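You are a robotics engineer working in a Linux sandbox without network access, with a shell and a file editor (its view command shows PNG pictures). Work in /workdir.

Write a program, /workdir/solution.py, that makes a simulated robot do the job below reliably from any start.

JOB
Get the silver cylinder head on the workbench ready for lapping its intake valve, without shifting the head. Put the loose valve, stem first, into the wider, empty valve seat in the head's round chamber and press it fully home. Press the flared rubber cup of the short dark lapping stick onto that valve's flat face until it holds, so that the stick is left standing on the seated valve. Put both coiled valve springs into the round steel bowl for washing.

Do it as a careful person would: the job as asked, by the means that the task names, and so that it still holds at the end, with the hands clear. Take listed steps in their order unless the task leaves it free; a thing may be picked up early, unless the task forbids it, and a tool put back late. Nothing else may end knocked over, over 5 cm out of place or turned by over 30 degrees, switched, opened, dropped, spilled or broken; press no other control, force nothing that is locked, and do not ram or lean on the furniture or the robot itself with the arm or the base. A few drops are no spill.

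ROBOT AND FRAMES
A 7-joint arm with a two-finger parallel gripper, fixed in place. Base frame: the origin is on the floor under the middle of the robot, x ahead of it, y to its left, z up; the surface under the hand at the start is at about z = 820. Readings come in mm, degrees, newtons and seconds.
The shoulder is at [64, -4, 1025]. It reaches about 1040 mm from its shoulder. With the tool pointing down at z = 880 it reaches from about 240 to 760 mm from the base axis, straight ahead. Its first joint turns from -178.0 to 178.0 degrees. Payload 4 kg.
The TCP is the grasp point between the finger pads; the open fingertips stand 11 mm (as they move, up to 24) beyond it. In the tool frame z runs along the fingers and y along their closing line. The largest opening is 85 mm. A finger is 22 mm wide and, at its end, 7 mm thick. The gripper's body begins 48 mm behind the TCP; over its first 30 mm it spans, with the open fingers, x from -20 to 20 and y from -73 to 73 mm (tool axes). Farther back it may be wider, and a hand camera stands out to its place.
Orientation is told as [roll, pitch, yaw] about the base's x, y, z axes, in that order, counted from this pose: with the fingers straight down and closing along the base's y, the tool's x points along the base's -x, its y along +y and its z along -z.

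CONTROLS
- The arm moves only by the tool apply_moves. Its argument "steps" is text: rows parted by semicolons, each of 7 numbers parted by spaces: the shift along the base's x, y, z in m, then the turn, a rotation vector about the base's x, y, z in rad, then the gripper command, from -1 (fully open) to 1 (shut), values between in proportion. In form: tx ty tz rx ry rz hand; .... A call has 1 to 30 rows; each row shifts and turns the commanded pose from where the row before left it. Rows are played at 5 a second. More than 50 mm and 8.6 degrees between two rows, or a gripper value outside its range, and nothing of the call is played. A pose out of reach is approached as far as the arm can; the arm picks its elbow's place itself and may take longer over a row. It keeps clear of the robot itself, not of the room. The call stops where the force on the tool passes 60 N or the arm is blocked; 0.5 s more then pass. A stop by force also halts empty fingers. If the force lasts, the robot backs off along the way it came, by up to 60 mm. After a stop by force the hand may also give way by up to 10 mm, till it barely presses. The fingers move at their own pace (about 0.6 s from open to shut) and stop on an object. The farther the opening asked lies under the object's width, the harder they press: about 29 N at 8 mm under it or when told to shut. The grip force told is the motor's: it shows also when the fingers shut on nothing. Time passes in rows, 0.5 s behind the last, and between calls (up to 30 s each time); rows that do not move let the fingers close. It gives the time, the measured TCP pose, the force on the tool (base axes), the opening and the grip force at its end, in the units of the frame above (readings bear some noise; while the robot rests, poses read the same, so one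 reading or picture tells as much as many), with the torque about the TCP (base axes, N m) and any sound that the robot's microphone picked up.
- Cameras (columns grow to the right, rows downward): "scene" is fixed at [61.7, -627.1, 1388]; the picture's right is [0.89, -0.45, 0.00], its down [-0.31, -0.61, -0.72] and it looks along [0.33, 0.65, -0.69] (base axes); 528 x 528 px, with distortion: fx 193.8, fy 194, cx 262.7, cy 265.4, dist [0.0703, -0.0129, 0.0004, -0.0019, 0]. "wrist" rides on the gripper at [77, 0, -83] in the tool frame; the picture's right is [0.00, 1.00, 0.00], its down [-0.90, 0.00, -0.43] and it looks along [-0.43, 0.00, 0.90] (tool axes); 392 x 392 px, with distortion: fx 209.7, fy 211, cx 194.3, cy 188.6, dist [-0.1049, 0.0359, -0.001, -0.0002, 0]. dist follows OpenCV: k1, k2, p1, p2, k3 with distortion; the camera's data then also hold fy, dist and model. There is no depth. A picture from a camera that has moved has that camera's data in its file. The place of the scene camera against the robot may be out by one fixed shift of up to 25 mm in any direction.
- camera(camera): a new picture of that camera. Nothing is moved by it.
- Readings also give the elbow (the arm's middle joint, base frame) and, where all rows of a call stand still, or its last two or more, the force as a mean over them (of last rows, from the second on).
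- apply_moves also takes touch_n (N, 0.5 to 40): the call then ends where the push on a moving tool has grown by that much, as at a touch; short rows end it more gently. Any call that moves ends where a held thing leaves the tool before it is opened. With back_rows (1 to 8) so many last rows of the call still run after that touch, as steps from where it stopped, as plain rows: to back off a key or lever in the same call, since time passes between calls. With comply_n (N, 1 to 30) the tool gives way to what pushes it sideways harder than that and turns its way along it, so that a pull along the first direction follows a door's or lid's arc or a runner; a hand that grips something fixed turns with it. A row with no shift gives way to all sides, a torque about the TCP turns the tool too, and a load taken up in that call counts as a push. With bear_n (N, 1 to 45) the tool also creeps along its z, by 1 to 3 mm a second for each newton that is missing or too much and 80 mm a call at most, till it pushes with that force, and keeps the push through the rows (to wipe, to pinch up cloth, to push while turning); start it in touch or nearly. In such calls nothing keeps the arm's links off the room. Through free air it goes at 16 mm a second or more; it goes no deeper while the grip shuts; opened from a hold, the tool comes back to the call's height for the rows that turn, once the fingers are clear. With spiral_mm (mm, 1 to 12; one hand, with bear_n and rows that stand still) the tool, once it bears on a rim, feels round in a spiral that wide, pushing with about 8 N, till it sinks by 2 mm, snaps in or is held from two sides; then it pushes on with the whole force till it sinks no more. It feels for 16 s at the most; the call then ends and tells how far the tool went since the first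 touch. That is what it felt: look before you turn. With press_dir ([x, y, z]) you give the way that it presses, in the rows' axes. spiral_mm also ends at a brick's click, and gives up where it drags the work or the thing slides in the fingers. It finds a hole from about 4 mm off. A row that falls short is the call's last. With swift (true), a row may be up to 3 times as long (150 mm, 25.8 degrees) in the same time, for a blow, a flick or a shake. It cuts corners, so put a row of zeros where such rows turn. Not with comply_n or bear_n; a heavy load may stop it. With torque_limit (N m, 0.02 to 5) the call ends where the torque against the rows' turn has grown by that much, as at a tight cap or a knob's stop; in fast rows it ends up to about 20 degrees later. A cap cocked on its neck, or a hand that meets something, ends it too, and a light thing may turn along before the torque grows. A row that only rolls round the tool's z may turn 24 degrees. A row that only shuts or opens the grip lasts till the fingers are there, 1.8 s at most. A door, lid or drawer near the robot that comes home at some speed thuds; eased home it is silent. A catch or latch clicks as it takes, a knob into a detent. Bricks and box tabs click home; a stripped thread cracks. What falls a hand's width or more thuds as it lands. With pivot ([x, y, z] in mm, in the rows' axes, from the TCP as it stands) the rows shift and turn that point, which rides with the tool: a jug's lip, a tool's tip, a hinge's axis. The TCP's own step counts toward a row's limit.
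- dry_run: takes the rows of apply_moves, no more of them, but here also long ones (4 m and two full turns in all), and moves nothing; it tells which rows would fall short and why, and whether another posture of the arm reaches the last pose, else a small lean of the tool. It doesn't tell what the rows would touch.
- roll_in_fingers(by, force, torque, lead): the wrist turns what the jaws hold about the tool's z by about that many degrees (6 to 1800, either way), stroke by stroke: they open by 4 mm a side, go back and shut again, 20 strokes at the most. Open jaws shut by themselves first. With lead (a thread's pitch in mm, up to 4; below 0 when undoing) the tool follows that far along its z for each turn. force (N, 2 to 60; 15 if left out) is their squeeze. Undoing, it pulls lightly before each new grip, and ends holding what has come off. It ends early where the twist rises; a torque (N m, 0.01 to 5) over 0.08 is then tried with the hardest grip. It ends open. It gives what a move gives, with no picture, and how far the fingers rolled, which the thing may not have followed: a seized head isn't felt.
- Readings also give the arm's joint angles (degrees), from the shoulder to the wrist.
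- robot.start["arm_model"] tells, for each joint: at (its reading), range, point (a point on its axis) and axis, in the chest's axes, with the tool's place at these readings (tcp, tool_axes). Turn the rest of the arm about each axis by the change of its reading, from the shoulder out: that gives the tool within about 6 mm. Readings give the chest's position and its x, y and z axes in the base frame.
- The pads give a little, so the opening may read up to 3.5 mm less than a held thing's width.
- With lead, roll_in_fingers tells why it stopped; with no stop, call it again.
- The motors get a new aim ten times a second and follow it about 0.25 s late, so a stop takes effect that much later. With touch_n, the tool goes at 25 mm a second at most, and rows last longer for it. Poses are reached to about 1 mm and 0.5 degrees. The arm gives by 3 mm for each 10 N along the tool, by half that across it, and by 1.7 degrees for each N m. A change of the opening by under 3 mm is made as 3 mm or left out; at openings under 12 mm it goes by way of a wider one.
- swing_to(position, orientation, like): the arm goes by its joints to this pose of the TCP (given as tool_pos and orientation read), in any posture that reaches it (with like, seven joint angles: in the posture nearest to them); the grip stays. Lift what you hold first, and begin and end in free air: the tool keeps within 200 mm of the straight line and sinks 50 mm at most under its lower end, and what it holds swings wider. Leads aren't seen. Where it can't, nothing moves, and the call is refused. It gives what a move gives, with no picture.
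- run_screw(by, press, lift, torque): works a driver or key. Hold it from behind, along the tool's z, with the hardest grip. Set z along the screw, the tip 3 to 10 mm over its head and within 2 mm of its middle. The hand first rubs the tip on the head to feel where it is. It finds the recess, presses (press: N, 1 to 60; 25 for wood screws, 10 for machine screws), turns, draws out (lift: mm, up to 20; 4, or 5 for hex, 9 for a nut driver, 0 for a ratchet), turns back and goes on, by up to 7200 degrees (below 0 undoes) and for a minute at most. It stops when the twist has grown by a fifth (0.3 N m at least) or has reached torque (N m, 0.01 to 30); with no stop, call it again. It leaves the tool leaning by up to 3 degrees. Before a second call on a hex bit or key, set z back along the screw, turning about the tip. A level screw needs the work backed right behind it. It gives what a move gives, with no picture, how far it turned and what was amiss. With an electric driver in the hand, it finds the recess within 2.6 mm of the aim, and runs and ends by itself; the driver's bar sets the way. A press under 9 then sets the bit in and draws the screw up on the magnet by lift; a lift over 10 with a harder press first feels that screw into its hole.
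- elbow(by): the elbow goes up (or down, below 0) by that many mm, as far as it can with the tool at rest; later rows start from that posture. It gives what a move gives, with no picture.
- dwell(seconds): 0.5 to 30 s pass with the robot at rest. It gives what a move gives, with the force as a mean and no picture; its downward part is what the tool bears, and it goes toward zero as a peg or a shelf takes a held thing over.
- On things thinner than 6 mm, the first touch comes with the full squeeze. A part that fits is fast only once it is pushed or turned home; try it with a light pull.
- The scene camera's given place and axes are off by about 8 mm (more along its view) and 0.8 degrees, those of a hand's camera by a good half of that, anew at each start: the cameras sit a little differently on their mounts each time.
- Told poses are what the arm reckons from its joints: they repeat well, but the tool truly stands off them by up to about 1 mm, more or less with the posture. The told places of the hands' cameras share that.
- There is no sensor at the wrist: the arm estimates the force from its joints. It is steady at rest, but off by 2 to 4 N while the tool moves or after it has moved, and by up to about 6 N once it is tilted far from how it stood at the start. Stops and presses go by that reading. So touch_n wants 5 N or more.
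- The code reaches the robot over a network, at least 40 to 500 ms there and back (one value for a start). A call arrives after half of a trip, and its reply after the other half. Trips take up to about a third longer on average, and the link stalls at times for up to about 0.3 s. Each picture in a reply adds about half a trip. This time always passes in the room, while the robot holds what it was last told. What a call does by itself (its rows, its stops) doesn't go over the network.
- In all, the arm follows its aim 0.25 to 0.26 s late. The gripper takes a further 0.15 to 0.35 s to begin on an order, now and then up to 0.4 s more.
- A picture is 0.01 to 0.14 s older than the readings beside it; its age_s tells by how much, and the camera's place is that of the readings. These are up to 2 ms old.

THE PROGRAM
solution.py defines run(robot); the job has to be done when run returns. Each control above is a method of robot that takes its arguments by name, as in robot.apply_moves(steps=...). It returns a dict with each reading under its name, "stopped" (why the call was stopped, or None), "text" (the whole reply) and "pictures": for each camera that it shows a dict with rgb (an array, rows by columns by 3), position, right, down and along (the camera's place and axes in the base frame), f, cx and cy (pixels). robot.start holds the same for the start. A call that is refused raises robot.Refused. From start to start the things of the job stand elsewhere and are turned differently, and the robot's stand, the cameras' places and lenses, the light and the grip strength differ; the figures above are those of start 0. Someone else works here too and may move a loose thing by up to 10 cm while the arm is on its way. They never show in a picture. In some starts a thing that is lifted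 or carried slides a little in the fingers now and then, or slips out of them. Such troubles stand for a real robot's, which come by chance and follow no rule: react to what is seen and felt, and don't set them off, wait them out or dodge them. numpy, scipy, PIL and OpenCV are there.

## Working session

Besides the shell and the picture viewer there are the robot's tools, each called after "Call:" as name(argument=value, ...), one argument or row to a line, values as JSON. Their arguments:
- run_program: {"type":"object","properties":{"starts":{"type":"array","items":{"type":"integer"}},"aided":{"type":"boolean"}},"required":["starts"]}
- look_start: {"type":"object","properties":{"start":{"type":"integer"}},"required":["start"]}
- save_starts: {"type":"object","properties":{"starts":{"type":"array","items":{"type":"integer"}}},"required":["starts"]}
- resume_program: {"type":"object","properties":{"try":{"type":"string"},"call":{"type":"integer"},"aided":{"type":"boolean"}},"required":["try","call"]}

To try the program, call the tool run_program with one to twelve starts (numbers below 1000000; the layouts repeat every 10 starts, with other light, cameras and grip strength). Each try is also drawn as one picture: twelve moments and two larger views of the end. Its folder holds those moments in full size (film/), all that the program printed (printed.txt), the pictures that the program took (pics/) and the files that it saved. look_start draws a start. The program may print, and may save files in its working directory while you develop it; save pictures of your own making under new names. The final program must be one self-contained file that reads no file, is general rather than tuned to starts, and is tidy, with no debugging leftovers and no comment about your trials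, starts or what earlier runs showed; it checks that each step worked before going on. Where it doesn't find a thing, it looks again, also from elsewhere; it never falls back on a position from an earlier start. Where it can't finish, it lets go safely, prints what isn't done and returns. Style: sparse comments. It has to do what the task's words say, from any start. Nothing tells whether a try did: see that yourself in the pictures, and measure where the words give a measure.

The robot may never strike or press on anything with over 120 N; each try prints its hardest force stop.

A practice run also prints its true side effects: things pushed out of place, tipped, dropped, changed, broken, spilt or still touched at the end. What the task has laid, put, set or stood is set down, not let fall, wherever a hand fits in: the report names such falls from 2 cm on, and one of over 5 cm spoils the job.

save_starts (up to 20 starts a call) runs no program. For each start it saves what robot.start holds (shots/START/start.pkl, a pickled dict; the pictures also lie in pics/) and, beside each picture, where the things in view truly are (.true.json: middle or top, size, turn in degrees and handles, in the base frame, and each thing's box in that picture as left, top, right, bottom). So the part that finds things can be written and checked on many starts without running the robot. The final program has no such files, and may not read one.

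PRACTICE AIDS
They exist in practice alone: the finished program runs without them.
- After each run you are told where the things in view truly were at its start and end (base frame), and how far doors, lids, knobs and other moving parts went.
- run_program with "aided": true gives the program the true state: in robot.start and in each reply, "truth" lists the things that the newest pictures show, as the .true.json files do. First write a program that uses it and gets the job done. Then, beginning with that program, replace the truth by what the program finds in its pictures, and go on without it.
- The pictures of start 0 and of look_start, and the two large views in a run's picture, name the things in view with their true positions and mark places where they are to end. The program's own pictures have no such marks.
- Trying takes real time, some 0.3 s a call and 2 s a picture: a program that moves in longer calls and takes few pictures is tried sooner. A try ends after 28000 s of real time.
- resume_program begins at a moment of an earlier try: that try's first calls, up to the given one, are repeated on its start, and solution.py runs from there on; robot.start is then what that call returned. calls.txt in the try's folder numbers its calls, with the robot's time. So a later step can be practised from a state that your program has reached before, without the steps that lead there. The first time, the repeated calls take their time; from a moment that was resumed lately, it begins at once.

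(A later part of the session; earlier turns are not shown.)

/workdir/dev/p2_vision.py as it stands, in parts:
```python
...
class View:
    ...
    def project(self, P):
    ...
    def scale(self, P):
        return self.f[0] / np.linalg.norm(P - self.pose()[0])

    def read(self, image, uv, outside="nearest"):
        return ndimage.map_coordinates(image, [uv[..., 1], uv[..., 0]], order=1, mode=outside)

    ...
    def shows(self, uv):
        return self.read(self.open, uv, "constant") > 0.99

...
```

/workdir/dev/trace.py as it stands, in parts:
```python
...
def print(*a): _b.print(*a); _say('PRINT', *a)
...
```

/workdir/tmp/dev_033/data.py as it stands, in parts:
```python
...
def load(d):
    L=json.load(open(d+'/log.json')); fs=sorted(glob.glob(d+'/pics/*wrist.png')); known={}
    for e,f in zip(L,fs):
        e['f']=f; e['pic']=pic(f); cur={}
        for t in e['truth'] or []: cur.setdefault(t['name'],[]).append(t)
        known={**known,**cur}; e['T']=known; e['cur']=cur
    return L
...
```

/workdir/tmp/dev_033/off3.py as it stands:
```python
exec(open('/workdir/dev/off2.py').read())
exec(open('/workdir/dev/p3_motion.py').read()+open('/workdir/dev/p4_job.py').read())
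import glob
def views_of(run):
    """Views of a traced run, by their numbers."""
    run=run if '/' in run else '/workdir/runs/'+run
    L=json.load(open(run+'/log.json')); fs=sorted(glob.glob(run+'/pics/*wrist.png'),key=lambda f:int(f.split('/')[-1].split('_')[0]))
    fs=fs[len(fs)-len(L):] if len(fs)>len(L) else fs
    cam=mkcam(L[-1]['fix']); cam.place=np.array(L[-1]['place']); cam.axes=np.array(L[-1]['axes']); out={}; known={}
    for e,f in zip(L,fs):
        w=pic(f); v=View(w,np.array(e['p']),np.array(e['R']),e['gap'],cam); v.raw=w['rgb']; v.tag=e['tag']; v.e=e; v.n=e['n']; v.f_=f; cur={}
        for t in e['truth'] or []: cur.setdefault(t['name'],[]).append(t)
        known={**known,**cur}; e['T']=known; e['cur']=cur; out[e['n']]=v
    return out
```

```bash
cd /workdir; python3 - <<'EOF'
import json
L=json.load(open('runs/035_start283/log.json')); prev=None
for e in L:
    r=sorted((t['centre'],t['yaw'],t['tilt']) for t in e['truth'] or [] if t['name']=='spring retainer')
    if len(r)==2 and r!=prev: print(e['n'],e['t'],e['tag'],r); prev=r
EOF
sed -n '/^ 720.7/,/^ 781/p' runs/035_start287/trace.txt | cut -c1-220; sed -n '/^ 121.2/,/^ 175/p' runs/035_start283/trace.txt | cut -c1-150
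```

```text
2 18.7 find_head/sweep [([665.0, 28.0, 826.0], 135.0, 0), ([707.0, 28.0, 826.0], 135.0, 0)]
17 188.4 wash_springs/look_into_bowl [([663.0, 28.0, 826.0], 135.0, 0), ([705.0, 28.0, 826.0], 135.0, 0)]
29 331.5 wash_springs/lower_into_bowl [([672.0, 35.0, 826.0], 95.0, 0), ([705.0, 28.0, 826.0], 135.0, 0)]
 720.7     = find_tray [V51, V52] [ 538.49 -581.4   839.8 ] -> None [ 398.5  -558.11  863.8    97.42]
 720.7     = candidates spring [V51, V52] [ 538.49 -581.4   839.8 ] -> [<spring/L0 [ 537.3 -592.8  830.1   54.7] 0.26 err[0.3 0.2 0.1]>, <spring/S [ 381.9 -497.8  839.8    0. ] -0.08 err[-155.1   95.2    9.8]>, <spring/S
 720.7    = inspect -> [<spring/L0 [ 537.3 -592.8  830.1   54.7] 0.26 err[0.3 0.2 0.1]>]
 720.7   grasp <spring/L0 [ 537.3 -592.8  830.1   54.7] 0.26 err[0.3 0.2 0.1]>
 735.5     = feel [ 534.47 -590.77  896.2 ] R(145,-12.0) 12 15 -> False [ 534.7 -590.6  896.2] [-0.70, -1.40, -1.00]
 737.0    fit [V53] <spring/L0 [ 537.2 -593.1  830.1   54.5] -0.07 err[ 0.2 -0.1  0.1]>
 740.2     = grip 56.00 -> None 56.00 [ 534.9 -590.3  895.8] R(145,-12.0)
 746.0     = feel [ 534.4  -591.09  849.2 ] R(144,-12.0) 8 5 -> False [ 534.2 -591.4  849.5] [-1.10, -0.30, -2.50]
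 752.6     = grip 0 -> None 36.00 [ 534.1 -591.2  845.7] R(145,-12.1)
 752.6    HOLD s 18 True roll 0.00
 752.6     = way_out <spring/L0 [ 537.2 -593.1  830.1   54.5] -0.07 err[ 0.2 -0.1  0.1]> -> [0. 0. 0.]
 755.2    = grasp -> True
 755.2  lower_into_bowl
 762.2    = rough_bowls [V54] 0.15 [ 284.56 -297.15  878.8    -0.  ] -> [[ 284.56 -297.15  878.8     0.  ], [ 144.56 -439.15  878.8     0.  ]]
 762.2   set_down [ 292.89 -312.46  848.89] R(127,-12.1) 47.00
 766.5     = feel [ 292.89 -312.46  856.89] R(127,-12.1) 7 5 -> True [ 293.2 -312.6  869.2] [-0.60, -0.40, -1.00]
 768.6     = grip 47.00 -> None 47.20 [ 292.7 -311.9  869.4] R(127,-12.1)
 770.8  look_into_bowl
 780.7    = bowl_in V56 [ 284.56 -297.15  878.8    -0.  ] -> [ 284.77 -297.65  878.8    -0.  ]
 780.7    = candidates spring [V55, V56] [ 284.77 -297.65  878.8    -0.  ] -> [<spring/L0 [ 294.6 -314.3  834.1  126.7] 0.03 err[ 0.6 -0.3  0.1]>, <spring/L0 [ 248.1 -350.4  830.1  142.8] -0.11 err[-45.9 -36.4  -3.9]>, <
 780.7   = look_into_bowl -> [<spring/L0 [ 294.6 -314.3  834.1  126.7] 0.03 err[ 0.6 -0.3  0.1]>]
 780.7  fetch spring
 780.7   inspect spring [ 537.27 -592.75  830.1 ]
 796.1     = find_tray [V57, V58] [ 537.27 -592.75  839.8 ] -> None [ 398.43 -558.11  863.8    97.27]
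 796.1     = candidates spring [V57, V58] [ 537.27 -592.75  839.8 ] -> [<spring/S [ 381.9 -497.2  839.8    0. ] -0.13 err[  87.9 -183.2    5.8]>, <spring/S [ 417.9 -526.4  839.8    0. ] -0.22 err[ 123.9 -212.4    5.8]>, 
 796.1    = inspect -> []
 845.8    = candidates spring [V59, V60, V61, V62, V63, V64] -> [<spring/S [ 381.7 -497.3  839.8    0. ] 0.02 err[  87.7 -183.3    5.8]>, <spring/S [ 419.5 -511.1  839.8    0. ] -0.09 err[ 125.5 -197.1    5.8]>, <spring/
 845.8    = newness [V59, V60, V61, V62, V63, V64] -> 0.44 <spring/S [ 381.7 -497.3  839.8    0. ] 0.02 err[  87.7 -183.3    5.8]>
 845.8    = newness [V59, V60, V61, V62, V63, V64] -> 0.18 <spring/S [ 419.5 -511.1  839.8    0. ] -0.09 err[ 125.5 -197.1    5.8]>
 845.8    = newness [V59, V60, V61, V62, V63, V64] -> 0.93 <spring/L0 [ 299.5 -311.4  834.1  102.9] -0.11 err[5.5 2.6 0.1]>
 845.8    = newness [V59, V60, V61, V62, V63, V64] -> 0.78 <spring/L0 [ 280.9 -332.   834.1   35.3] -0.14 err[-13.1 -18.    0.1]>
 845.8    = newness [V59, V60, V61, V62, V63, V64] -> 0.10 <spring/S [ 116.5 -473.1  837.8    0. ] -0.15 err[-177.5 -159.1    3.8]>
 845.8    = newness [V59, V60, V61, V62, V63, V64] -> 0.13 <spring/S [ 420.7 -477.9  839.8    0. ] -0.21 err[ 126.7 -163.9    5.8]>
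 845.8   inspect spring [ 381.67 -497.35  839.8 ]
 867.8     = find_tray [V66, V67] [ 381.67 -497.35  839.8 ] -> None [ 397.11 -558.46  863.8    96.95]
 867.8     = candidates spring [V66, V67] [ 381.67 -497.35  839.8 ] -> [<spring/S [ 441.4 -453.4  839.8    0. ] -0.18 err[ 147.4 -139.4    5.8]>, <spring/S [ 547.7 -389.9  837.8    0. ] -0.19 err[253.7 -75.9   3.8]>, <sp
 867.8    = inspect -> []
 867.8    = newness [V59, V60, V61, V62, V63, V64] -> 0.44 <spring/S [ 381.7 -497.3  839.8    0. ] 0.46 err[  87.7 -183.3    5.8]>
 867.8   on_head spring [V59, V60, V61, V62, V63, V64]
 867.8    = on_head -> []
 867.8    = candidates spring [V1, V2, V3, V4, V5, V10] -> [<spring/S [ 390.1 -620.2  839.8    0. ] 0.30 err[  96.1 -306.2    5.8]>, <spring/S [ 378.2 -584.9  839.8    0. ] 0.24 err[  84.2 -270.9    5.8]>, <spring/S [447
 867.8   inspect spring [ 378.18 -584.87  839.8 ]
 895.4     = find_tray [V68, V69] [ 378.18 -584.87  839.8 ] -> None [ 396.83 -558.63  863.8    96.98]
 895.4     = candidates spring [V68, V69] [ 378.18 -584.87  839.8 ] -> [<spring/S [ 255.9 -683.7  837.8    0. ] -0.15 err[ -38.1 -369.7    3.8]>, <spring/S [ 334.7 -465.   839.8    0. ] -0.16 err[  40.7 -151.     5.8]>, 
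 895.4    = inspect -> []
 895.4   inspect spring [447.35 -99.37 837.8 ]
 915.9     = candidates spring [V70, V71] [447.35 -99.37 839.8 ] -> [<spring/L0 [463.3 -20.7 830.1  67.2] -0.12 err[169.3 293.3  -3.9]>, <spring/S [603.4 -75.8 837.8   0. ] -0.17 err[309.4 238.2   3.8]>, <spring/L0 [516.
 915.9    = inspect -> []
 915.9   inspect spring [ 481.19 -548.3   863.8 ]
 931.9     = find_tray [V72, V73] [ 481.19 -548.3   839.8 ] -> None [ 397.94 -558.43  863.8    97.25]
 931.9     = candidates spring [V72, V73] [ 481.19 -548.3   839.8 ] -> [<spring/S [ 382.3 -497.6  839.8    0. ] -0.03 err[  88.3 -183.6    5.8]>, <spring/S [ 417.8 -526.7  839.8    0. ] -0.05 err[ 123.8 -212.7    5.8]>, 
 931.9    = inspect -> []
 931.9   inspect spring [ 405.33 -628.11  863.8 ]
 947.9     = find_tray [V74, V75] [ 405.33 -628.11  839.8 ] -> None [ 397.07 -559.64  863.8    96.94]
 947.9     = candidates spring [V74, V75] [ 405.33 -628.11  839.8 ] -> [<spring/S [ 384.9 -497.4  839.8    0. ] -0.13 err[  90.9 -183.4    5.8]>, <spring/L0 [ 469.3 -606.8  832.1   98.2] -0.18 err[ 175.3 -292.8   -1.9]>,
 947.9    = inspect -> []
 947.9   inspect spring [ 412.02 -682.7   863.8 ]
 961.1     = find_tray [V76, V77] [ 412.02 -682.7   839.8 ] -> None [ 397.45 -559.33  863.8    97.04]
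 961.1     = candidates spring [V76, V77] [ 412.02 -682.7   839.8 ] -> [<spring/S [ 417.5 -526.9  839.8    0. ] -0.25 err[ 123.5 -212.9    5.8]>, <spring/L0 [ 368.4 -665.7  832.1    5.7] -0.25 err[  74.4 -351.7   -1.9]>,
 961.1    = inspect -> []
 961.1   inspect spring [ 388.32 -489.15  863.8 ]
 975.3     = find_tray [V78, V79] [ 388.32 -489.15  839.8 ] -> None [ 396.61 -559.06  863.8    96.92]
 975.3     = candidates spring [V78, V79] [ 388.32 -489.15  839.8 ] -> [<spring/S [ 548.2 -390.4  837.8    0. ] -0.19 err[254.2 -76.4   3.8]>, <spring/S [ 421.6 -456.2  839.8    0. ] -0.21 err[ 127.6 -142.2    5.8]>, <sp
 975.3    = inspect -> []
 975.3   inspect spring [ 381.63 -434.56  863.8 ]
 990.6     = find_tray [V80, V81] [ 381.63 -434.56  839.8 ] -> None [ 396.05 -558.74  863.8    97.23]
 990.6     = candidates spring [V80, V81] [ 381.63 -434.56  839.8 ] -> [<spring/L0 [ 295.1 -314.2  834.1  127.6] 0.05 err[ 1.1 -0.2  0.1]>, <spring/S [ 546.7 -394.7  837.8    0. ] -0.12 err[252.7 -80.7   3.8]>, <spring/S
 990.6    = inspect -> []
 990.6   inspect spring [ 312.46 -568.96  863.8 ]
1002.9     = find_tray [V82, V83] [ 312.46 -568.96  839.8 ] -> None [ 397.36 -558.99  863.8    96.92]
1002.9     = candidates spring [V82, V83] [ 312.46 -568.96  839.8 ] -> [<spring/S [ 254.9 -685.2  837.8    0. ] -0.04 err[ -39.1 -371.2    3.8]>, <spring/S [ 149.3 -541.2  837.8    0. ] -0.15 err[-144.7 -227.2    3.8]>, 
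1002.9    = inspect -> []
1002.9   inspect spring [ 523.96 -314.94  909.8 ]
1017.0     = candidates spring [V84, V85] [ 523.96 -314.94  839.8 ] -> [<spring/S [ 701.6 -378.7  837.8    0. ] -0.15 err[407.6 -64.7   3.8]>, <spring/S [ 475.5 -410.2  837.8    0. ] -0.16 err[181.5 -96.2   3.8]>, <sprin
1017.0    = inspect -> []
1017.0   inspect spring [ 284.77 -377.65  878.8 ]
1030.8     = candidates spring [V86, V87] [ 284.77 -377.65  839.8 ] -> [<spring/S [ 296.2 -314.   841.8    0. ] -0.01 err[2.2 0.  7.8]>, <spring/S [ 445.4 -457.2  839.8    0. ] -0.12 err[ 151.4 -143.2    5.8]>, <spring/S
1030.8    = inspect -> []
1059.0    = sweep 460 -18 [40, 13, -14, -41] -> [V88, V89, V90, V91]
1059.0    = candidates spring [V88, V89, V90, V91] -> [<spring/L0 [ 294.8 -314.1  834.1  125.7] -0.06 err[ 0.8 -0.1  0.1]>, <spring/S [ 546.  -393.7  837.8    0. ] -0.11 err[252.  -79.7   3.8]>, <spring/L0 [ 112.  -249.6
1059.0   inspect spring [ 545.98 -393.65  837.8 ]
1077.0     = candidates spring [V92, V93] [ 545.98 -393.65  839.8 ] -> [<spring/S [ 701.2 -378.9  837.8    0. ] -0.11 err[407.2 -64.9   3.8]>, <spring/S [ 382.  -497.7  839.8    0. ] -0.13 err[  88.  -183.7    5.8]>, <sp
1077.0    = inspect -> []
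1077.0   inspect spring [ 112.03 -249.61  830.1 ]
1087.6    unwind [  3.6 -85.    1.3 131.9  30.9  99.9 -32.2] [-358.20, -32.10, 1062.00] [  20.3 -158.5 1045.5]
1094.5     unwound [-55.6   8.8 -18.2  88.4   3.8  65.3  -2.8]
1102.5     = candidates spring [V94, V95] [ 112.03 -249.61  839.8 ] -> [<spring/S [ 289.4 -308.1  841.8    0. ] -0.11 err[-4.6  5.9  7.8]>, <spring/S [  88.7 -351.3  837.8    0. ] -0.14 err[-205.3  -37.3    3.8]>, <sprin
1102.5    = inspect -> []
1134.5    = sweep 560 -42 [-45, -20, 5, 30, 55] -> [V96, V97, V98, V99, V100]
1134.5    = candidates spring [V96, V97, V98, V99, V100] -> [<spring/S [ 702.6 -381.   837.8    0. ] -0.01 err[408.6 -67.    3.8]>, <spring/L0 [510.4  50.  830.1  69.1] -0.07 err[216.4 364.   -3.9]>, <spring/S [ 544.3 -3
1134.5   inspect spring [ 702.56 -381.01  837.8 ]
1157.1     = candidates spring [V101, V102] [ 702.56 -381.01  839.8 ] -> [<spring/S [ 701.1 -378.5  837.8    0. ] 0.01 err[407.1 -64.5   3.8]>]
1157.1    = inspect -> [<spring/S [ 701.1 -378.5  837.8    0. ] 0.01 err[407.1 -64.5   3.8]>]
1157.1   grasp <spring/S [ 701.1 -378.5  837.8    0. ] 0.01 err[407.1 -64.5   3.8]>
1167.2    fit [V103] <spring/S [ 699.7 -378.4  837.8    0. ] -0.26 err[405.7 -64.4   3.8]>
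1167.2    = grasp -> False
1167.2   inspect spring [ 701.12 -378.52  837.8 ]
1180.5     = candidates spring [V104, V105] [ 701.12 -378.52  839.8 ] -> [<spring/S [ 701.7 -381.4  837.8    0. ] -0.13 err[407.7 -67.4   3.8]>]
1180.5    = inspect -> []
1226.6    = candidates spring [V106, V107, V108, V109, V110, V111] -> [<spring/L0 [ 294.4 -313.6  834.1  126.1] 0.07 err[0.4 0.4 0.1]>, <spring/S [ 381.3 -497.5  839.8    0. ] 0.01 err[  87.3 -183.5    5.8]>, <spring/S [
1226.6    = newness [V106, V107, V108, V109, V110, V111] -> 0.97 <spring/L0 [ 294.4 -313.6  834.1  126.1] 0.07 err[0.4 0.4 0.1]>
1226.6    = newness [V106, V107, V108, V109, V110, V111] -> 0.46 <spring/S [ 381.3 -497.5  839.8    0. ] 0.01 err[  87.3 -183.5    5.8]>
1226.6    = newness [V106, V107, V108, V109, V110, V111] -> 0.33 <spring/S [ 416.6 -526.6  839.8    0. ] -0.05 err[ 122.6 -212.6    5.8]>
1226.6    = newness [V106, V107, V108, V109, V110, V111] -> 0.07 <spring/S [515.7  57.4 837.8   0. ] -0.08 err[221.7 371.4   3.8]>
1226.6    = newness [V106, V107, V108, V109, V110, V111] -> 0.04 <spring/S [ 545.2 -391.3  837.8    0. ] -0.11 err[251.2 -77.3   3.8]>
1226.6    = newness [V106, V107, V108, V109, V110, V111] -> 0.21 <spring/S [ 489.4 -592.7  837.8    0. ] -0.23 err[ 195.4 -278.7    3.8]>
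1226.6   inspect spring [ 381.28 -497.46  839.8 ]
1250.9     = find_tray [V113, V114] [ 381.28 -497.46  839.8 ] -> None [ 396.77 -559.14  863.8    96.86]
1250.9     = candidates spring [V113, V114] [ 381.28 -497.46  839.8 ] -> [<spring/S [ 547.  -391.3  837.8    0. ] -0.16 err[253.  -77.3   3.8]>, <spring/S [ 440.9 -453.8  839.8    0. ] -0.20 err[ 146.9 -139.8    5.8]>, <
1250.9    = inspect -> []
1250.9    = newness [V106, V107, V108, V109, V110, V111] -> 0.46 <spring/S [ 381.3 -497.5  839.8    0. ] 0.47 err[  87.3 -183.5    5.8]>
1250.9   on_head spring [V106, V107, V108, V109, V110, V111]
1250.9    = on_head -> []
1250.9    = candidates spring [V1, V2, V3, V4, V5, V10] -> [<spring/S [ 390.1 -620.2  839.8    0. ] 0.30 err[  96.1 -306.2    5.8]>, <spring/S [ 378.2 -584.9  839.8    0. ] 0.24 err[  84.2 -270.9    5.8]>, <spring/S [447
1250.9   inspect spring [ 420.36 -529.23  839.8 ]
1280.1     = find_tray [V115, V116] [ 420.36 -529.23  839.8 ] -> None [ 397.5  -559.24  863.8    96.74]
1280.1     = candidates spring [V115, V116] [ 420.36 -529.23  839.8 ] -> [<spring/S [ 548.2 -390.3  837.8    0. ] -0.12 err[254.2 -76.3   3.8]>, <spring/S [ 258.1 -682.4  837.8    0. ] -0.16 err[ -35.9 -368.4    3.8]>, <
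1280.1    = inspect -> []
1280.1   inspect spring [511.78  49.23 830.1 ]
1302.0     = candidates spring [V117, V118] [511.78  49.23 839.8 ] -> [<spring/S [533.2 109.  837.8   0. ] -0.16 err[239.2 423.    3.8]>, <spring/L0 [512.3  51.1 830.1  68.6] -0.21 err[218.3 365.1  -3.9]>, <spring/S [472
1302.0    = inspect -> []
1302.0   inspect spring [ 634.14 -230.18  909.8 ]
1316.9     = candidates spring [V119, V120] [ 634.14 -230.18  839.8 ] -> [<spring/S [ 698.9 -380.3  837.8    0. ] -0.10 err[404.9 -66.3   3.8]>, <spring/L0 [ 480.5 -102.   830.1   93.9] -0.14 err[186.5 212.   -3.9]>, <sp
1316.9    = inspect -> []
1316.9   inspect spring [ 523.96 -314.94  909.8 ]
1329.8     = candidates spring [V121, V122] [ 523.96 -314.94  839.8 ] -> [<spring/S [ 701.4 -378.5  837.8    0. ] -0.15 err[407.4 -64.5   3.8]>, <spring/S [ 475.3 -410.8  837.8    0. ] -0.15 err[181.3 -96.8   3.8]>, <spr
1329.8    = inspect -> []
1329.8   inspect spring [ 481.91 -549.27  863.8 ]
1346.2     = find_tray [V123, V124] [ 481.91 -549.27  839.8 ] -> None [ 397.77 -558.01  863.8    97.36]
1346.2     = candidates spring [V123, V124] [ 481.91 -549.27  839.8 ] -> [<spring/S [ 382.3 -497.7  839.8    0. ] -0.02 err[  88.3 -183.7    5.8]>, <spring/S [ 417.7 -526.7  839.8    0. ] -0.06 err[ 123.7 -212.7    5.8]>
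1346.2    = inspect -> []
1346.2   inspect spring [ 434.14 -229.74  909.8 ]
1362.8     = candidates spring [V125, V126] [ 434.14 -229.74  839.8 ] -> [<spring/L0 [ 294.2 -314.2  834.1  126. ] -0.04 err[ 0.2 -0.2  0.1]>, <spring/S [ 522.9 -379.2  837.8    0. ] -0.08 err[228.9 -65.2   3.8]>, <sprin
1362.8    = inspect -> []
1362.8   inspect spring [ 524.37 -124.94  909.8 ]
1376.2     = candidates spring [V127, V128] [ 524.37 -124.94  839.8 ] -> [<spring/S [462.9  -9.5 837.8   0. ] -0.16 err[168.9 304.5   3.8]>, <spring/S [487.7  45.2 837.8   0. ] -0.20 err[193.7 359.2   3.8]>, <spring/S [4
1376.2    = inspect -> []
1376.2   inspect spring [ 382.84 -435.11  863.8 ]
1390.3     = find_tray [V129, V130] [ 382.84 -435.11  839.8 ] -> None [ 396.54 -558.06  863.8    97.25]
1390.3     = candidates spring [V129, V130] [ 382.84 -435.11  839.8 ] -> [<spring/L0 [ 295.1 -314.1  834.1  128.4] 0.06 err[ 1.1 -0.1  0.1]>, <spring/S [ 546.2 -394.5  837.8    0. ] -0.11 err[252.2 -80.5   3.8]>, <spring
1390.3    = inspect -> []
1390.3   inspect spring [ 389.29 -489.73  863.8 ]
1398.3 PRINT GAVE UP (picture limit)
1398.3 PRINT cpu 196 pics 131 elbow 1060.90 roll 169.20
 121.2     = find_tray [V14, V15] [749.43 -55.89 840.08] -> None [715.08  -6.59 864.08 140.41]
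< truncated lines 149-247 >
...4  0.   0.4]>, <spring/S [
 438.7   = look_into_bowl -> [<spring/L0 [458.6 161.  834.4  22.7] 0.19 err[-0.4  0.   0.4]>]
 438.7  fetch spring
 438.7   inspect spring [747.    6.3 937.5]
 453.3     = find_tray [V37, V38] [747.     6.3  840.08] -> None [711.77  -5.81 864.08 140.8 ]
 453.3     = candidates spring [V37, V38] [747.     6.3  840.08] -> [<spring/L0 [752.4   9.3 832.4  38.8] 0.17 err[-0.6  0.3  0.4]>, <spring/S [600.6 
 453.3    = inspect -> [<spring/L0 [752.4   9.3 832.4  38.8] 0.17 err[-0.6  0.3  0.4]>]
 453.3   grasp <spring/L0 [752.4   9.3 832.4  38.8] 0.17 err[-0.6  0.3  0.4]>
 462.7    fit [V39] <spring/L0 [752.7   9.2 832.4  37.9] 0.27 err[-0.3  0.2  0.4]>
 464.9     = grip 40.50 -> None 40.90 [752.6   8.8 898.1] R(-141,-0.1)
 469.1     = feel [752.75   9.15 850.77] R(-142,-0.0) 8 5 -> False [752.9   9.1 850.8] [-0.40, -1.50, 0.20]
 474.2     = grip 0 -> None 19.90 [752.8   9.2 847.6] R(-142,0.2)
 474.2    HOLD s 18 True roll 0.00
 474.2     = way_out <spring/L0 [752.7   9.2 832.4  37.9] 0.27 err[-0.3  0.2  0.4]> -> [0. 0. 0.]
 476.6    = grasp -> True
 485.6   = grip 46 -> None 45.90 [ 797.9 -109.3  896.9] R(-141,-17.7)
 485.6  FORCED DROP out [ 797.9 -109.3  896.9]
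 487.8 PRINT wash_springs: the spring slipped out of the fingers
 487.8 unwind [-12.   63.8  19.7  14.9 -32.7  92.   54.6] [429.00, -83.70, 1208.10] [ 797.9 -108.8  977. ]
 493.9  unwound [-23.7   8.7 -18.1  88.4   3.5  65.4  -2.7]
 493.9 wash_springs
 493.9  look_into_bowl
 504.4    = bowl_in V41 [440.44 150.15 879.08  -0.  ] -> [440.44 150.1  879.08   0.  ]
 504.4    = candidates spring [V40, V41] [440.44 150.1  879.08   0.  ] -> [<spring/L0 [458.5 161.1 834.4  22.7] 0.20 err[-0.5  0.1  0.4]>, <spring/S [
 504.4   = look_into_bowl -> [<spring/L0 [458.5 161.1 834.4  22.7] 0.20 err[-0.5  0.1  0.4]>]
 504.4  fetch spring
 504.4   inspect spring [ 797.9 -108.8  977. ]
 517.7     = find_tray [V42, V43] [ 797.9  -108.8   840.08] -> None [713.24  -6.21 864.08 140.98]
 517.7     = candidates spring [V42, V43] [ 797.9  -108.8   840.08] -> [<spring/S [ 764.5 -104.4  840.1    0. ] -0.06 err[-20.5   0.6  10.1]>, <spring
 517.7    = inspect -> []
 563.8    = candidates spring [V44, V45, V46, V47, V48, V49] -> [<spring/L0 [458.8 161.5 834.4  23.1] 0.22 err[-0.2  0.5  0.4]>, <spring/S [583.7 -16.
 563.8    = newness [V44, V45, V46, V47, V48, V49] -> 0.94 <spring/L0 [458.8 161.5 834.4  23.1] 0.22 err[-0.2  0.5  0.4]>
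 563.8    = newness [V44, V45, V46, V47, V48, V49] -> 0.20 <spring/S [583.7 -16.2 838.1   0. ] -0.12 err[ 124.7 -177.2    4.1]>
 563.8    = newness [V44, V45, V46, V47, V48, V49] -> 0.18 <spring/L0 [610.2  33.3 832.4  54.5] -0.13 err[ 151.2 -127.7   -1.6]>
 563.8    = newness [V44, V45, V46, V47, V48, V49] -> 0.11 <spring/S [ 506.1 -215.8  838.1    0. ] -0.15 err[-278.9 -110.8    8.1]>
 563.8    = newness [V44, V45, V46, V47, V48, V49] -> 0.20 <spring/S [578.    2.3 838.1   0. ] -0.16 err[ 119.  -158.7    4.1]>
 563.8   on_head spring [V44, V45, V46, V47, V48, V49]
 563.8    = on_head -> []
 563.8    = candidates spring [V1, V2, V3, V4, V5, V10] -> [<spring/S [749.4 -55.9 840.1   0. ] 0.32 err[-35.6  49.1  10.1]>, <spring/S [716.2 -39.7 8
 563.8   inspect spring [716.22 -39.68 840.08]
 598.4     = find_tray [V51, V52] [716.22 -39.68 840.08] -> None [712.35  -6.41 864.08 140.75]
 598.4     = candidates spring [V51, V52] [716.22 -39.68 840.08] -> [<spring/S [602.2  19.7 840.1   0. ] -0.14 err[ 143.2 -141.3    6.1]>, <spring/S [
 598.4    = inspect -> []
 598.4   inspect spring [201.87 263.9  838.08]
 622.1     = candidates spring [V53, V54] [201.87 263.9  840.08] -> [<spring/S [180.3 270.1 838.1   0. ] -0.16 err[-278.7  109.1    4.1]>, <spring/L0 
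 622.1    = inspect -> []
 622.1   inspect spring [809.15 -85.49 864.08]
 638.3     = find_tray [V55, V56] [809.15 -85.49 840.08] -> None [711.7   -6.35 864.08 140.99]
 638.3     = candidates spring [V55, V56] [809.15 -85.49 840.08] -> [<spring/S [ 699.2 -191.7  838.1    0. ] -0.18 err[-85.8 -86.7   8.1]>, <spring/S 
 638.3    = inspect -> []
 638.3   inspect spring [766.56 -50.7  864.08]
 653.9     = find_tray [V57, V58] [766.56 -50.7  840.08] -> None [713.3   -6.23 864.08 140.75]
 653.9     = candidates spring [V57, V58] [766.56 -50.7  840.08] -> [<spring/S [671.9  35.4 840.1   0. ] -0.12 err[-113.1  140.4   10.1]>, <spring/S [
 653.9    = inspect -> []
 653.9   inspect spring [658.57 -72.24 864.08]
 669.9     = find_tray [V59, V60] [658.57 -72.24 840.08] -> None [712.67  -6.21 864.08 141.1 ]
 669.9     = candidates spring [V59, V60] [658.57 -72.24 840.08] -> [<spring/S [ 698.4 -197.   838.1    0. ] -0.10 err[-86.6 -92.    8.1]>, <spring/S 
 669.9    = inspect -> []
 669.9   inspect spring [766.12  59.42 864.08]
 685.5     = find_tray [V61, V62] [766.12  59.42 840.08] -> None [713.04  -5.73 864.08 141.19]
 685.5     = candidates spring [V61, V62] [766.12  59.42 840.08] -> [<spring/S [672.6  35.8 840.1   0. ] -0.01 err[-112.4  140.8   10.1]>, <spring/S [
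 685.5    = inspect -> []
 685.5   inspect spring [658.14  37.87 864.08]
 700.2     = find_tray [V63, V64] [658.14  37.87 840.08] -> None [711.97  -6.41 864.08 140.72]
 700.2     = candidates spring [V63, V64] [658.14  37.87 840.08] -> [<spring/S [608.   27.  840.1   0. ] -0.10 err[ 149.  -134.     6.1]>, <spring/S [
 700.2    = inspect -> []
 700.2   inspect spring [615.54  72.67 864.08]
 712.5     = find_tray [V65, V66] [615.54  72.67 840.08] -> None [711.71  -4.84 864.08 140.91]
 712.5     = candidates spring [V65, V66] [615.54  72.67 840.08] -> [<spring/L0 [459.4 161.4 834.4  22.1] 0.22 err[0.4 0.4 0.4]>, <spring/S [671.8  36
 712.5    = inspect -> [<spring/S [671.8  36.3 840.1   0. ] 0.03 err[-113.2  141.3   10.1]>]
 712.5   grasp <spring/S [671.8  36.3 840.1   0. ] 0.03 err[-113.2  141.3   10.1]>
 728.2     = feel [669.28  36.18 909.75] R(-176,-12.0) 12 15 -> False [669.2  35.9 910.2] [-0.90, -0.90, 0.70]
 729.6    fit [V67] <spring/S [672.7  35.2 840.1   0. ] -0.11 err[-112.3  140.2   10.1]>
 731.8     = grip 40.50 -> None 40.30 [669.2  35.8 910.6] R(-176,-11.8)
 735.9     = feel [670.21  35.04 862.75] R(-176,-12.0) 8 5 -> False [669.5  35.1 862.5] [-0.40, -1.50, 0.60]
 742.5     = grip 0 -> None 0.00 [669.7  34.6 859.4] R(-176,-12.1)
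 744.8     = grip 40.50 -> None 40.00 [669.7  34.6 859.4] R(-176,-12.1)
 746.6    = grasp -> False
 746.6   inspect spring [671.76  36.34 840.08]
 761.3     = find_tray [V68, V69] [671.76  36.34 840.08] -> None [711.97  -6.25 864.08 140.87]
 761.3     = candidates spring [V68, V69] [671.76  36.34 840.08] -> [<spring/S [671.2  35.2 840.1   0. ] -0.05 err[-113.8  140.2   10.1]>, <spring/S [
 761.3    = inspect -> []
 806.5    = candidates spring [V70, V71, V72, V73, V74, V75] -> [<spring/L0 [458.9 161.5 834.4  22.4] 0.21 err[-0.1  0.5  0.4]>, <spring/L0 [285.9 -40
 806.5    = newness [V70, V71, V72, V73, V74, V75] -> 0.94 <spring/L0 [458.9 161.5 834.4  22.4] 0.21 err[-0.1  0.5  0.4]>
 806.5    = newness [V70, V71, V72, V73, V74, V75] -> 0.18 <spring/L0 [285.9 -40.3 830.4  81.6] -0.13 err[-173.1 -201.3   -3.6]>
 806.5    = newness [V70, V71, V72, V73, V74, V75] -> 0.16 <spring/S [414.8 349.8 838.1   0. ] -0.17 err[-44.2 188.8   4.1]>
 806.5    = newness [V70, V71, V72, V73, V74, V75] -> 0.19 <spring/S [382.2 413.  838.1   0. ] -0.19 err[-76.8 252.    4.1]>
 806.5    = newness [V70, V71, V72, V73, V74, V75] -> 0.20 <spring/L0 [636.1  66.8 832.4  49.6] -0.21 err[177.1 -94.2  -1.6]>
 806.5    = newness [V70, V71, V72, V73, V74, V75] -> 0.24 <spring/S [ 300.4 -115.8  838.1    0. ] -0.22 err[-158.6 -276.8    4.1]>
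 806.5    = newness [V70, V71, V72, V73, V74, V75] -> 0.21 <spring/S [585.5 -10.  838.1   0. ] -0.22 err[ 126.5 -171.     4.1]>
 806.5   on_head spring [V70, V71, V72, V73, V74, V75]
 806.5    = on_head -> []
 806.5    = candidates spring [V1, V2, V3, V4, V5, V10] -> [<spring/S [749.4 -55.9 840.1   0. ] 0.32 err[-35.6  49.1  10.1]>, <spring/S [716.2 -39.7 8
 806.5   inspect spring [388.09 408.06 838.08]
 841.2     = candidates spring [V77, V78] [388.09 408.06 840.08] -> [<spring/L0 [380.9 422.5 830.4 114.7] -0.13 err[-78.1 261.5  -3.6]>, <spring/L0 [3
 841.2    = inspect -> []
 841.2   inspect spring [360.17 509.24 830.38]
 856.7     = candidates spring [V79, V80] [360.17 509.24 840.08] -> [<spring/L0 [362.3 504.8 830.4 116.6] -0.09 err[-96.7 343.8  -3.6]>, <spring/L0 [3
 856.7    = inspect -> []
 856.7   inspect spring [657.67  37.93 864.08]
 873.2     = find_tray [V81, V82] [657.67  37.93 840.08] -> None [711.72  -6.38 864.08 140.82]
 873.2     = candidates spring [V81, V82] [657.67  37.93 840.08] -> [<spring/S [609.5  28.8 840.1   0. ] -0.10 err[ 150.5 -132.2    6.1]>, <spring/S [
 873.2    = inspect -> []
 873.2   inspect spring [615.01  72.64 864.08]
 885.6     = find_tray [V83, V84] [615.01  72.64 840.08] -> None [710.11  -5.21 864.08 140.66]
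 885.6     = candidates spring [V83, V84] [615.01  72.64 840.08] -> [<spring/L0 [459.1 161.2 834.4  22.1] 0.22 err[0.1 0.2 0.4]>, <spring/S [671.1  36
 885.6    = inspect -> [<spring/S [671.1  36.2 840.1   0. ] 0.03 err[-113.9  141.2   10.1]>]
 885.6   grasp <spring/S [671.1  36.2 840.1   0. ] 0.03 err[-113.9  141.2   10.1]>
 901.6     = feel [669.69  38.25 909.75] R(124,-12.0) 12 15 -> False [668.9  38.9 910.7] [-0.80, -0.70, -0.80]
 903.1    fit [V85] <spring/S [672.5  34.2 840.1   0. ] -0.04 err[-112.5  139.2   10.1]>
 905.4     = grip 40.50 -> None 40.30 [670.   37.9 910.2] R(124,-12.1)
 909.5     = feel [671.08  36.22 862.75] R(124,-12.0) 8 5 -> False [671.   37.1 862.6] [1.00, -0.20, 0.20]
 913.0     = grip 0 -> None 0.00 [671.2  36.  860.2] R(124,-11.9)
 915.2     = grip 40.50 -> None 40.00 [671.2  36.  860.2] R(124,-11.9)
 917.1    = grasp -> False
 917.1   inspect spring [671.07  36.19 840.08]
 930.8     = find_tray [V86, V87] [671.07  36.19 840.08] -> None [712.12  -6.61 864.08 140.85]
 930.8     = candidates spring [V86, V87] [671.07  36.19 840.08] -> [<spring/S [705.6  28.7 840.1   0. ] -0.09 err[-79.4 133.7  10.1]>, <spring/L0 [50
 930.8    = inspect -> []
 977.2    = candidates spring [V88, V89, V90, V91, V92, V93] -> [<spring/L0 [458.9 161.6 834.4  22.6] 0.22 err[-0.1  0.6  0.4]>, <spring/S [388.  408.
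 977.2    = newness [V88, V89, V90, V91, V92, V93] -> 0.94 <spring/L0 [458.9 161.6 834.4  22.6] 0.22 err[-0.1  0.6  0.4]>
 977.2    = newness [V88, V89, V90, V91, V92, V93] -> 0.20 <spring/S [388.  408.3 838.1   0. ] -0.16 err[-71.  247.3   4.1]>
 977.2    = newness [V88, V89, V90, V91, V92, V93] -> 0.14 <spring/S [349.3  23.8 838.1   0. ] -0.18 err[-109.7 -137.2    4.1]>
 977.2    = newness [V88, V89, V90, V91, V92, V93] -> 0.21 <spring/S [583.3 -13.3 838.1   0. ] -0.20 err[ 124.3 -174.3    4.1]>
 977.2    = newness [V88, V89, V90, V91, V92, V93] -> 0.18 <spring/S [608.6 -28.6 838.1   0. ] -0.31 err[-176.4   76.4    8.1]>
 977.2    = newness [V88, V89, V90, V91, V92, V93] -> 0.25 <spring/S [662.7  41.6 840.1   0. ] -0.32 err[-122.3  146.6   10.1]>
 977.2   on_head spring [V88, V89, V90, V91, V92, V93]
 977.2    = on_head -> []
 977.2    = candidates spring [V1, V2, V3, V4, V5, V10] -> [<spring/S [749.4 -55.9 840.1   0. ] 0.32 err[-35.6  49.1  10.1]>, <spring/S [716.2 -39.7 8
 977.2   inspect spring [657.83  37.59 864.08]
1012.0     = find_tray [V95, V96] [657.83  37.59 840.08] -> None [711.89  -6.41 864.08 140.83]
1012.0     = candidates spring [V95, V96] [657.83  37.59 840.08] -> [<spring/S [610.1  30.2 840.1   0. ] -0.11 err[ 151.1 -130.8    6.1]>, <spring/S [
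1012.0    = inspect -> []
1012.0   inspect spring [615.18  72.31 864.08]
1024.4     = find_tray [V97, V98] [615.18  72.31 840.08] -> None [711.84  -5.3  864.08 140.61]
1024.4     = candidates spring [V97, V98] [615.18  72.31 840.08] -> [<spring/L0 [459.3 161.2 834.4  22.4] 0.22 err[0.3 0.2 0.4]>, <spring/S [671.8  36
1024.4    = inspect -> []
1024.4   inspect spring [765.78  59.31 864.08]
1037.5     = find_tray [V99, V100] [765.78  59.31 840.08] -> None [712.74  -5.45 864.08 141.23]
1037.5     = candidates spring [V99, V100] [765.78  59.31 840.08] -> [<spring/S [791.3  13.1 840.1   0. ] -0.08 err[  6.3 118.1  10.1]>, <spring/S [70
1037.5    = inspect -> []
1037.5   inspect spring [658.45 -72.53 864.08]
1053.9     = find_tray [V101, V102] [658.45 -72.53 840.08] -> None [712.98  -5.92 864.08 141.15]
1053.9     = candidates spring [V101, V102] [658.45 -72.53 840.08] -> [<spring/S [ 696.6 -230.5  838.1    0. ] -0.09 err[ -88.4 -125.5    8.1]>, <spri
1053.9    = inspect -> []
1053.9   inspect spring [766.4  -50.8  864.08]
1068.0     = find_tray [V103, V104] [766.4  -50.8  840.08] -> None [712.16  -6.25 864.08 140.81]
1068.0     = candidates spring [V103, V104] [766.4  -50.8  840.08] -> [<spring/S [ 760.7 -109.3  840.1    0. ] -0.12 err[-24.3  -4.3  10.1]>, <spring/
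1068.0    = inspect -> []
1068.0   inspect spring [809.06 -85.52 864.08]
1079.9     = find_tray [V105, V106] [809.06 -85.52 840.08] -> None [711.9   -6.49 864.08 141.14]
1079.9     = candidates spring [V105, V106] [809.06 -85.52 840.08] -> [<spring/S [ 699.6 -192.   838.1    0. ] -0.17 err[-85.4 -87.    8.1]>, <spring/
1079.9    = inspect -> []
1079.9   inspect spring [520.44 150.1  879.08]
1093.4     = candidates spring [V107, V108] [520.44 150.1  840.08] -> [<spring/L0 [459.  161.  834.4  23. ] 0.28 err[-0.   0.   0.4]>, <spring/S [341.
1093.4    = inspect -> []
1093.4   inspect spring [628.38 253.55 910.08]
1109.3     = candidates spring [V109, V110] [628.38 253.55 840.08] -> [<spring/L0 [459.6 161.1 834.4  22.1] 0.31 err[0.6 0.1 0.4]>, <spring/S [696.1 2
1109.3    = inspect -> []
1133.7    = sweep 460 -18 [40, 13, -14, -41] -> [V111, V112, V113, V114]
1133.7    = candidates spring [V111, V112, V113, V114] -> [<spring/L0 [458.8 161.3 834.4  23.1] 0.22 err[-0.2  0.3  0.4]>, <spring/S [202.4 263.3 838.
1133.7   inspect spring [381.19 423.14 838.08]
1155.8     = candidates spring [V115, V116] [381.19 423.14 840.08] -> [<spring/L0 [364.2 504.8 830.4 114.6] -0.04 err[-94.8 343.8  -3.6]>, <spring/S [
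1155.8    = inspect -> []
1183.8    unwind [155.3 -55.5  65.2 102.6  85.9  80.2 -59.2] [376.00, -135.90, 1268.00] [ 549.3  275.4 1109.8]
1192.5     unwound [ 14.7   8.1 -17.   89.    3.3  65.2  -2. ]
1197.6    = sweep 560 -42 [-45, -20, 5, 30, 55] -> [V117, V118, V119, V120, V121]
1197.6    = candidates spring [V117, V118, V119, V120, V121] -> [<spring/S [696.7 214.6 838.1   0. ] -0.08 err[237.7  53.6   4.1]>, <spring/L0 [361.8 
1197.6   inspect spring [696.66 214.62 838.08]
1217.7     = candidates spring [V122, V123] [696.66 214.62 840.08] -> [<spring/S [800.  333.8 838.1   0. ] -0.10 err[341.  172.8   4.1]>, <spring/S [6
1217.7    = inspect -> []
1217.7   inspect spring [329.2  568.1  838.08]
1237.5     = candidates spring [V124, V125] [329.2  568.1  840.08] -> [<spring/L0 [362.  502.9 830.4 114.4] -0.06 err[-97.  341.9  -3.6]>, <spring/S [
1237.5    = inspect -> []
1271.2 PRINT GAVE UP (picture limit)
1271.2 PRINT cpu 197 pics 131 elbow 1172.10 roll 173.60
```

```bash
cd /workdir; cat > dev/ret.py <<'EOF'
exec(open('/workdir/dev/groups.py').read())
ims=[]
for run in ['035_start280','035_start281','035_start283','035_start284','035_start287','035_start289']:
    Vs=views_of(run); row=[]
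    for v in Vs.values():
        if 'inspect' not in v.tag or 'spring retainer' not in v.e['cur']: continue
        t=v.e['cur']['spring retainer'][len(row)%len(v.e['cur']['spring retainer'])]; c=np.array(t['centre']); uv=v.project(c)
        if not v.shows(uv[None])[0]: continue
        k=int(60*v.scale(c)); im=cv2.resize(cv2.getRectSubPix(np.ascontiguousarray(np.asarray(v.raw)[...,::-1]),(k,k),tuple(map(float,uv))),(130,130),interpolation=cv2.INTER_CUBIC)
        row.append(im)
    ims.append(np.hstack((row+[np.zeros((130,130,3),np.uint8)]*8)[:8]))
print(t); cv2.imwrite('/workdir/tmp/a.png',np.vstack(ims[:4]))
EOF
python3 dev/ret.py
```

```text
{'name': 'spring retainer', 'centre': [672.0, -7.0, 826.0], 'size': [19.0, 19.0, 7.0], 'yaw': 135.0, 'tilt': 0, 'foot_top_z': [822.0, 829.0]}
```

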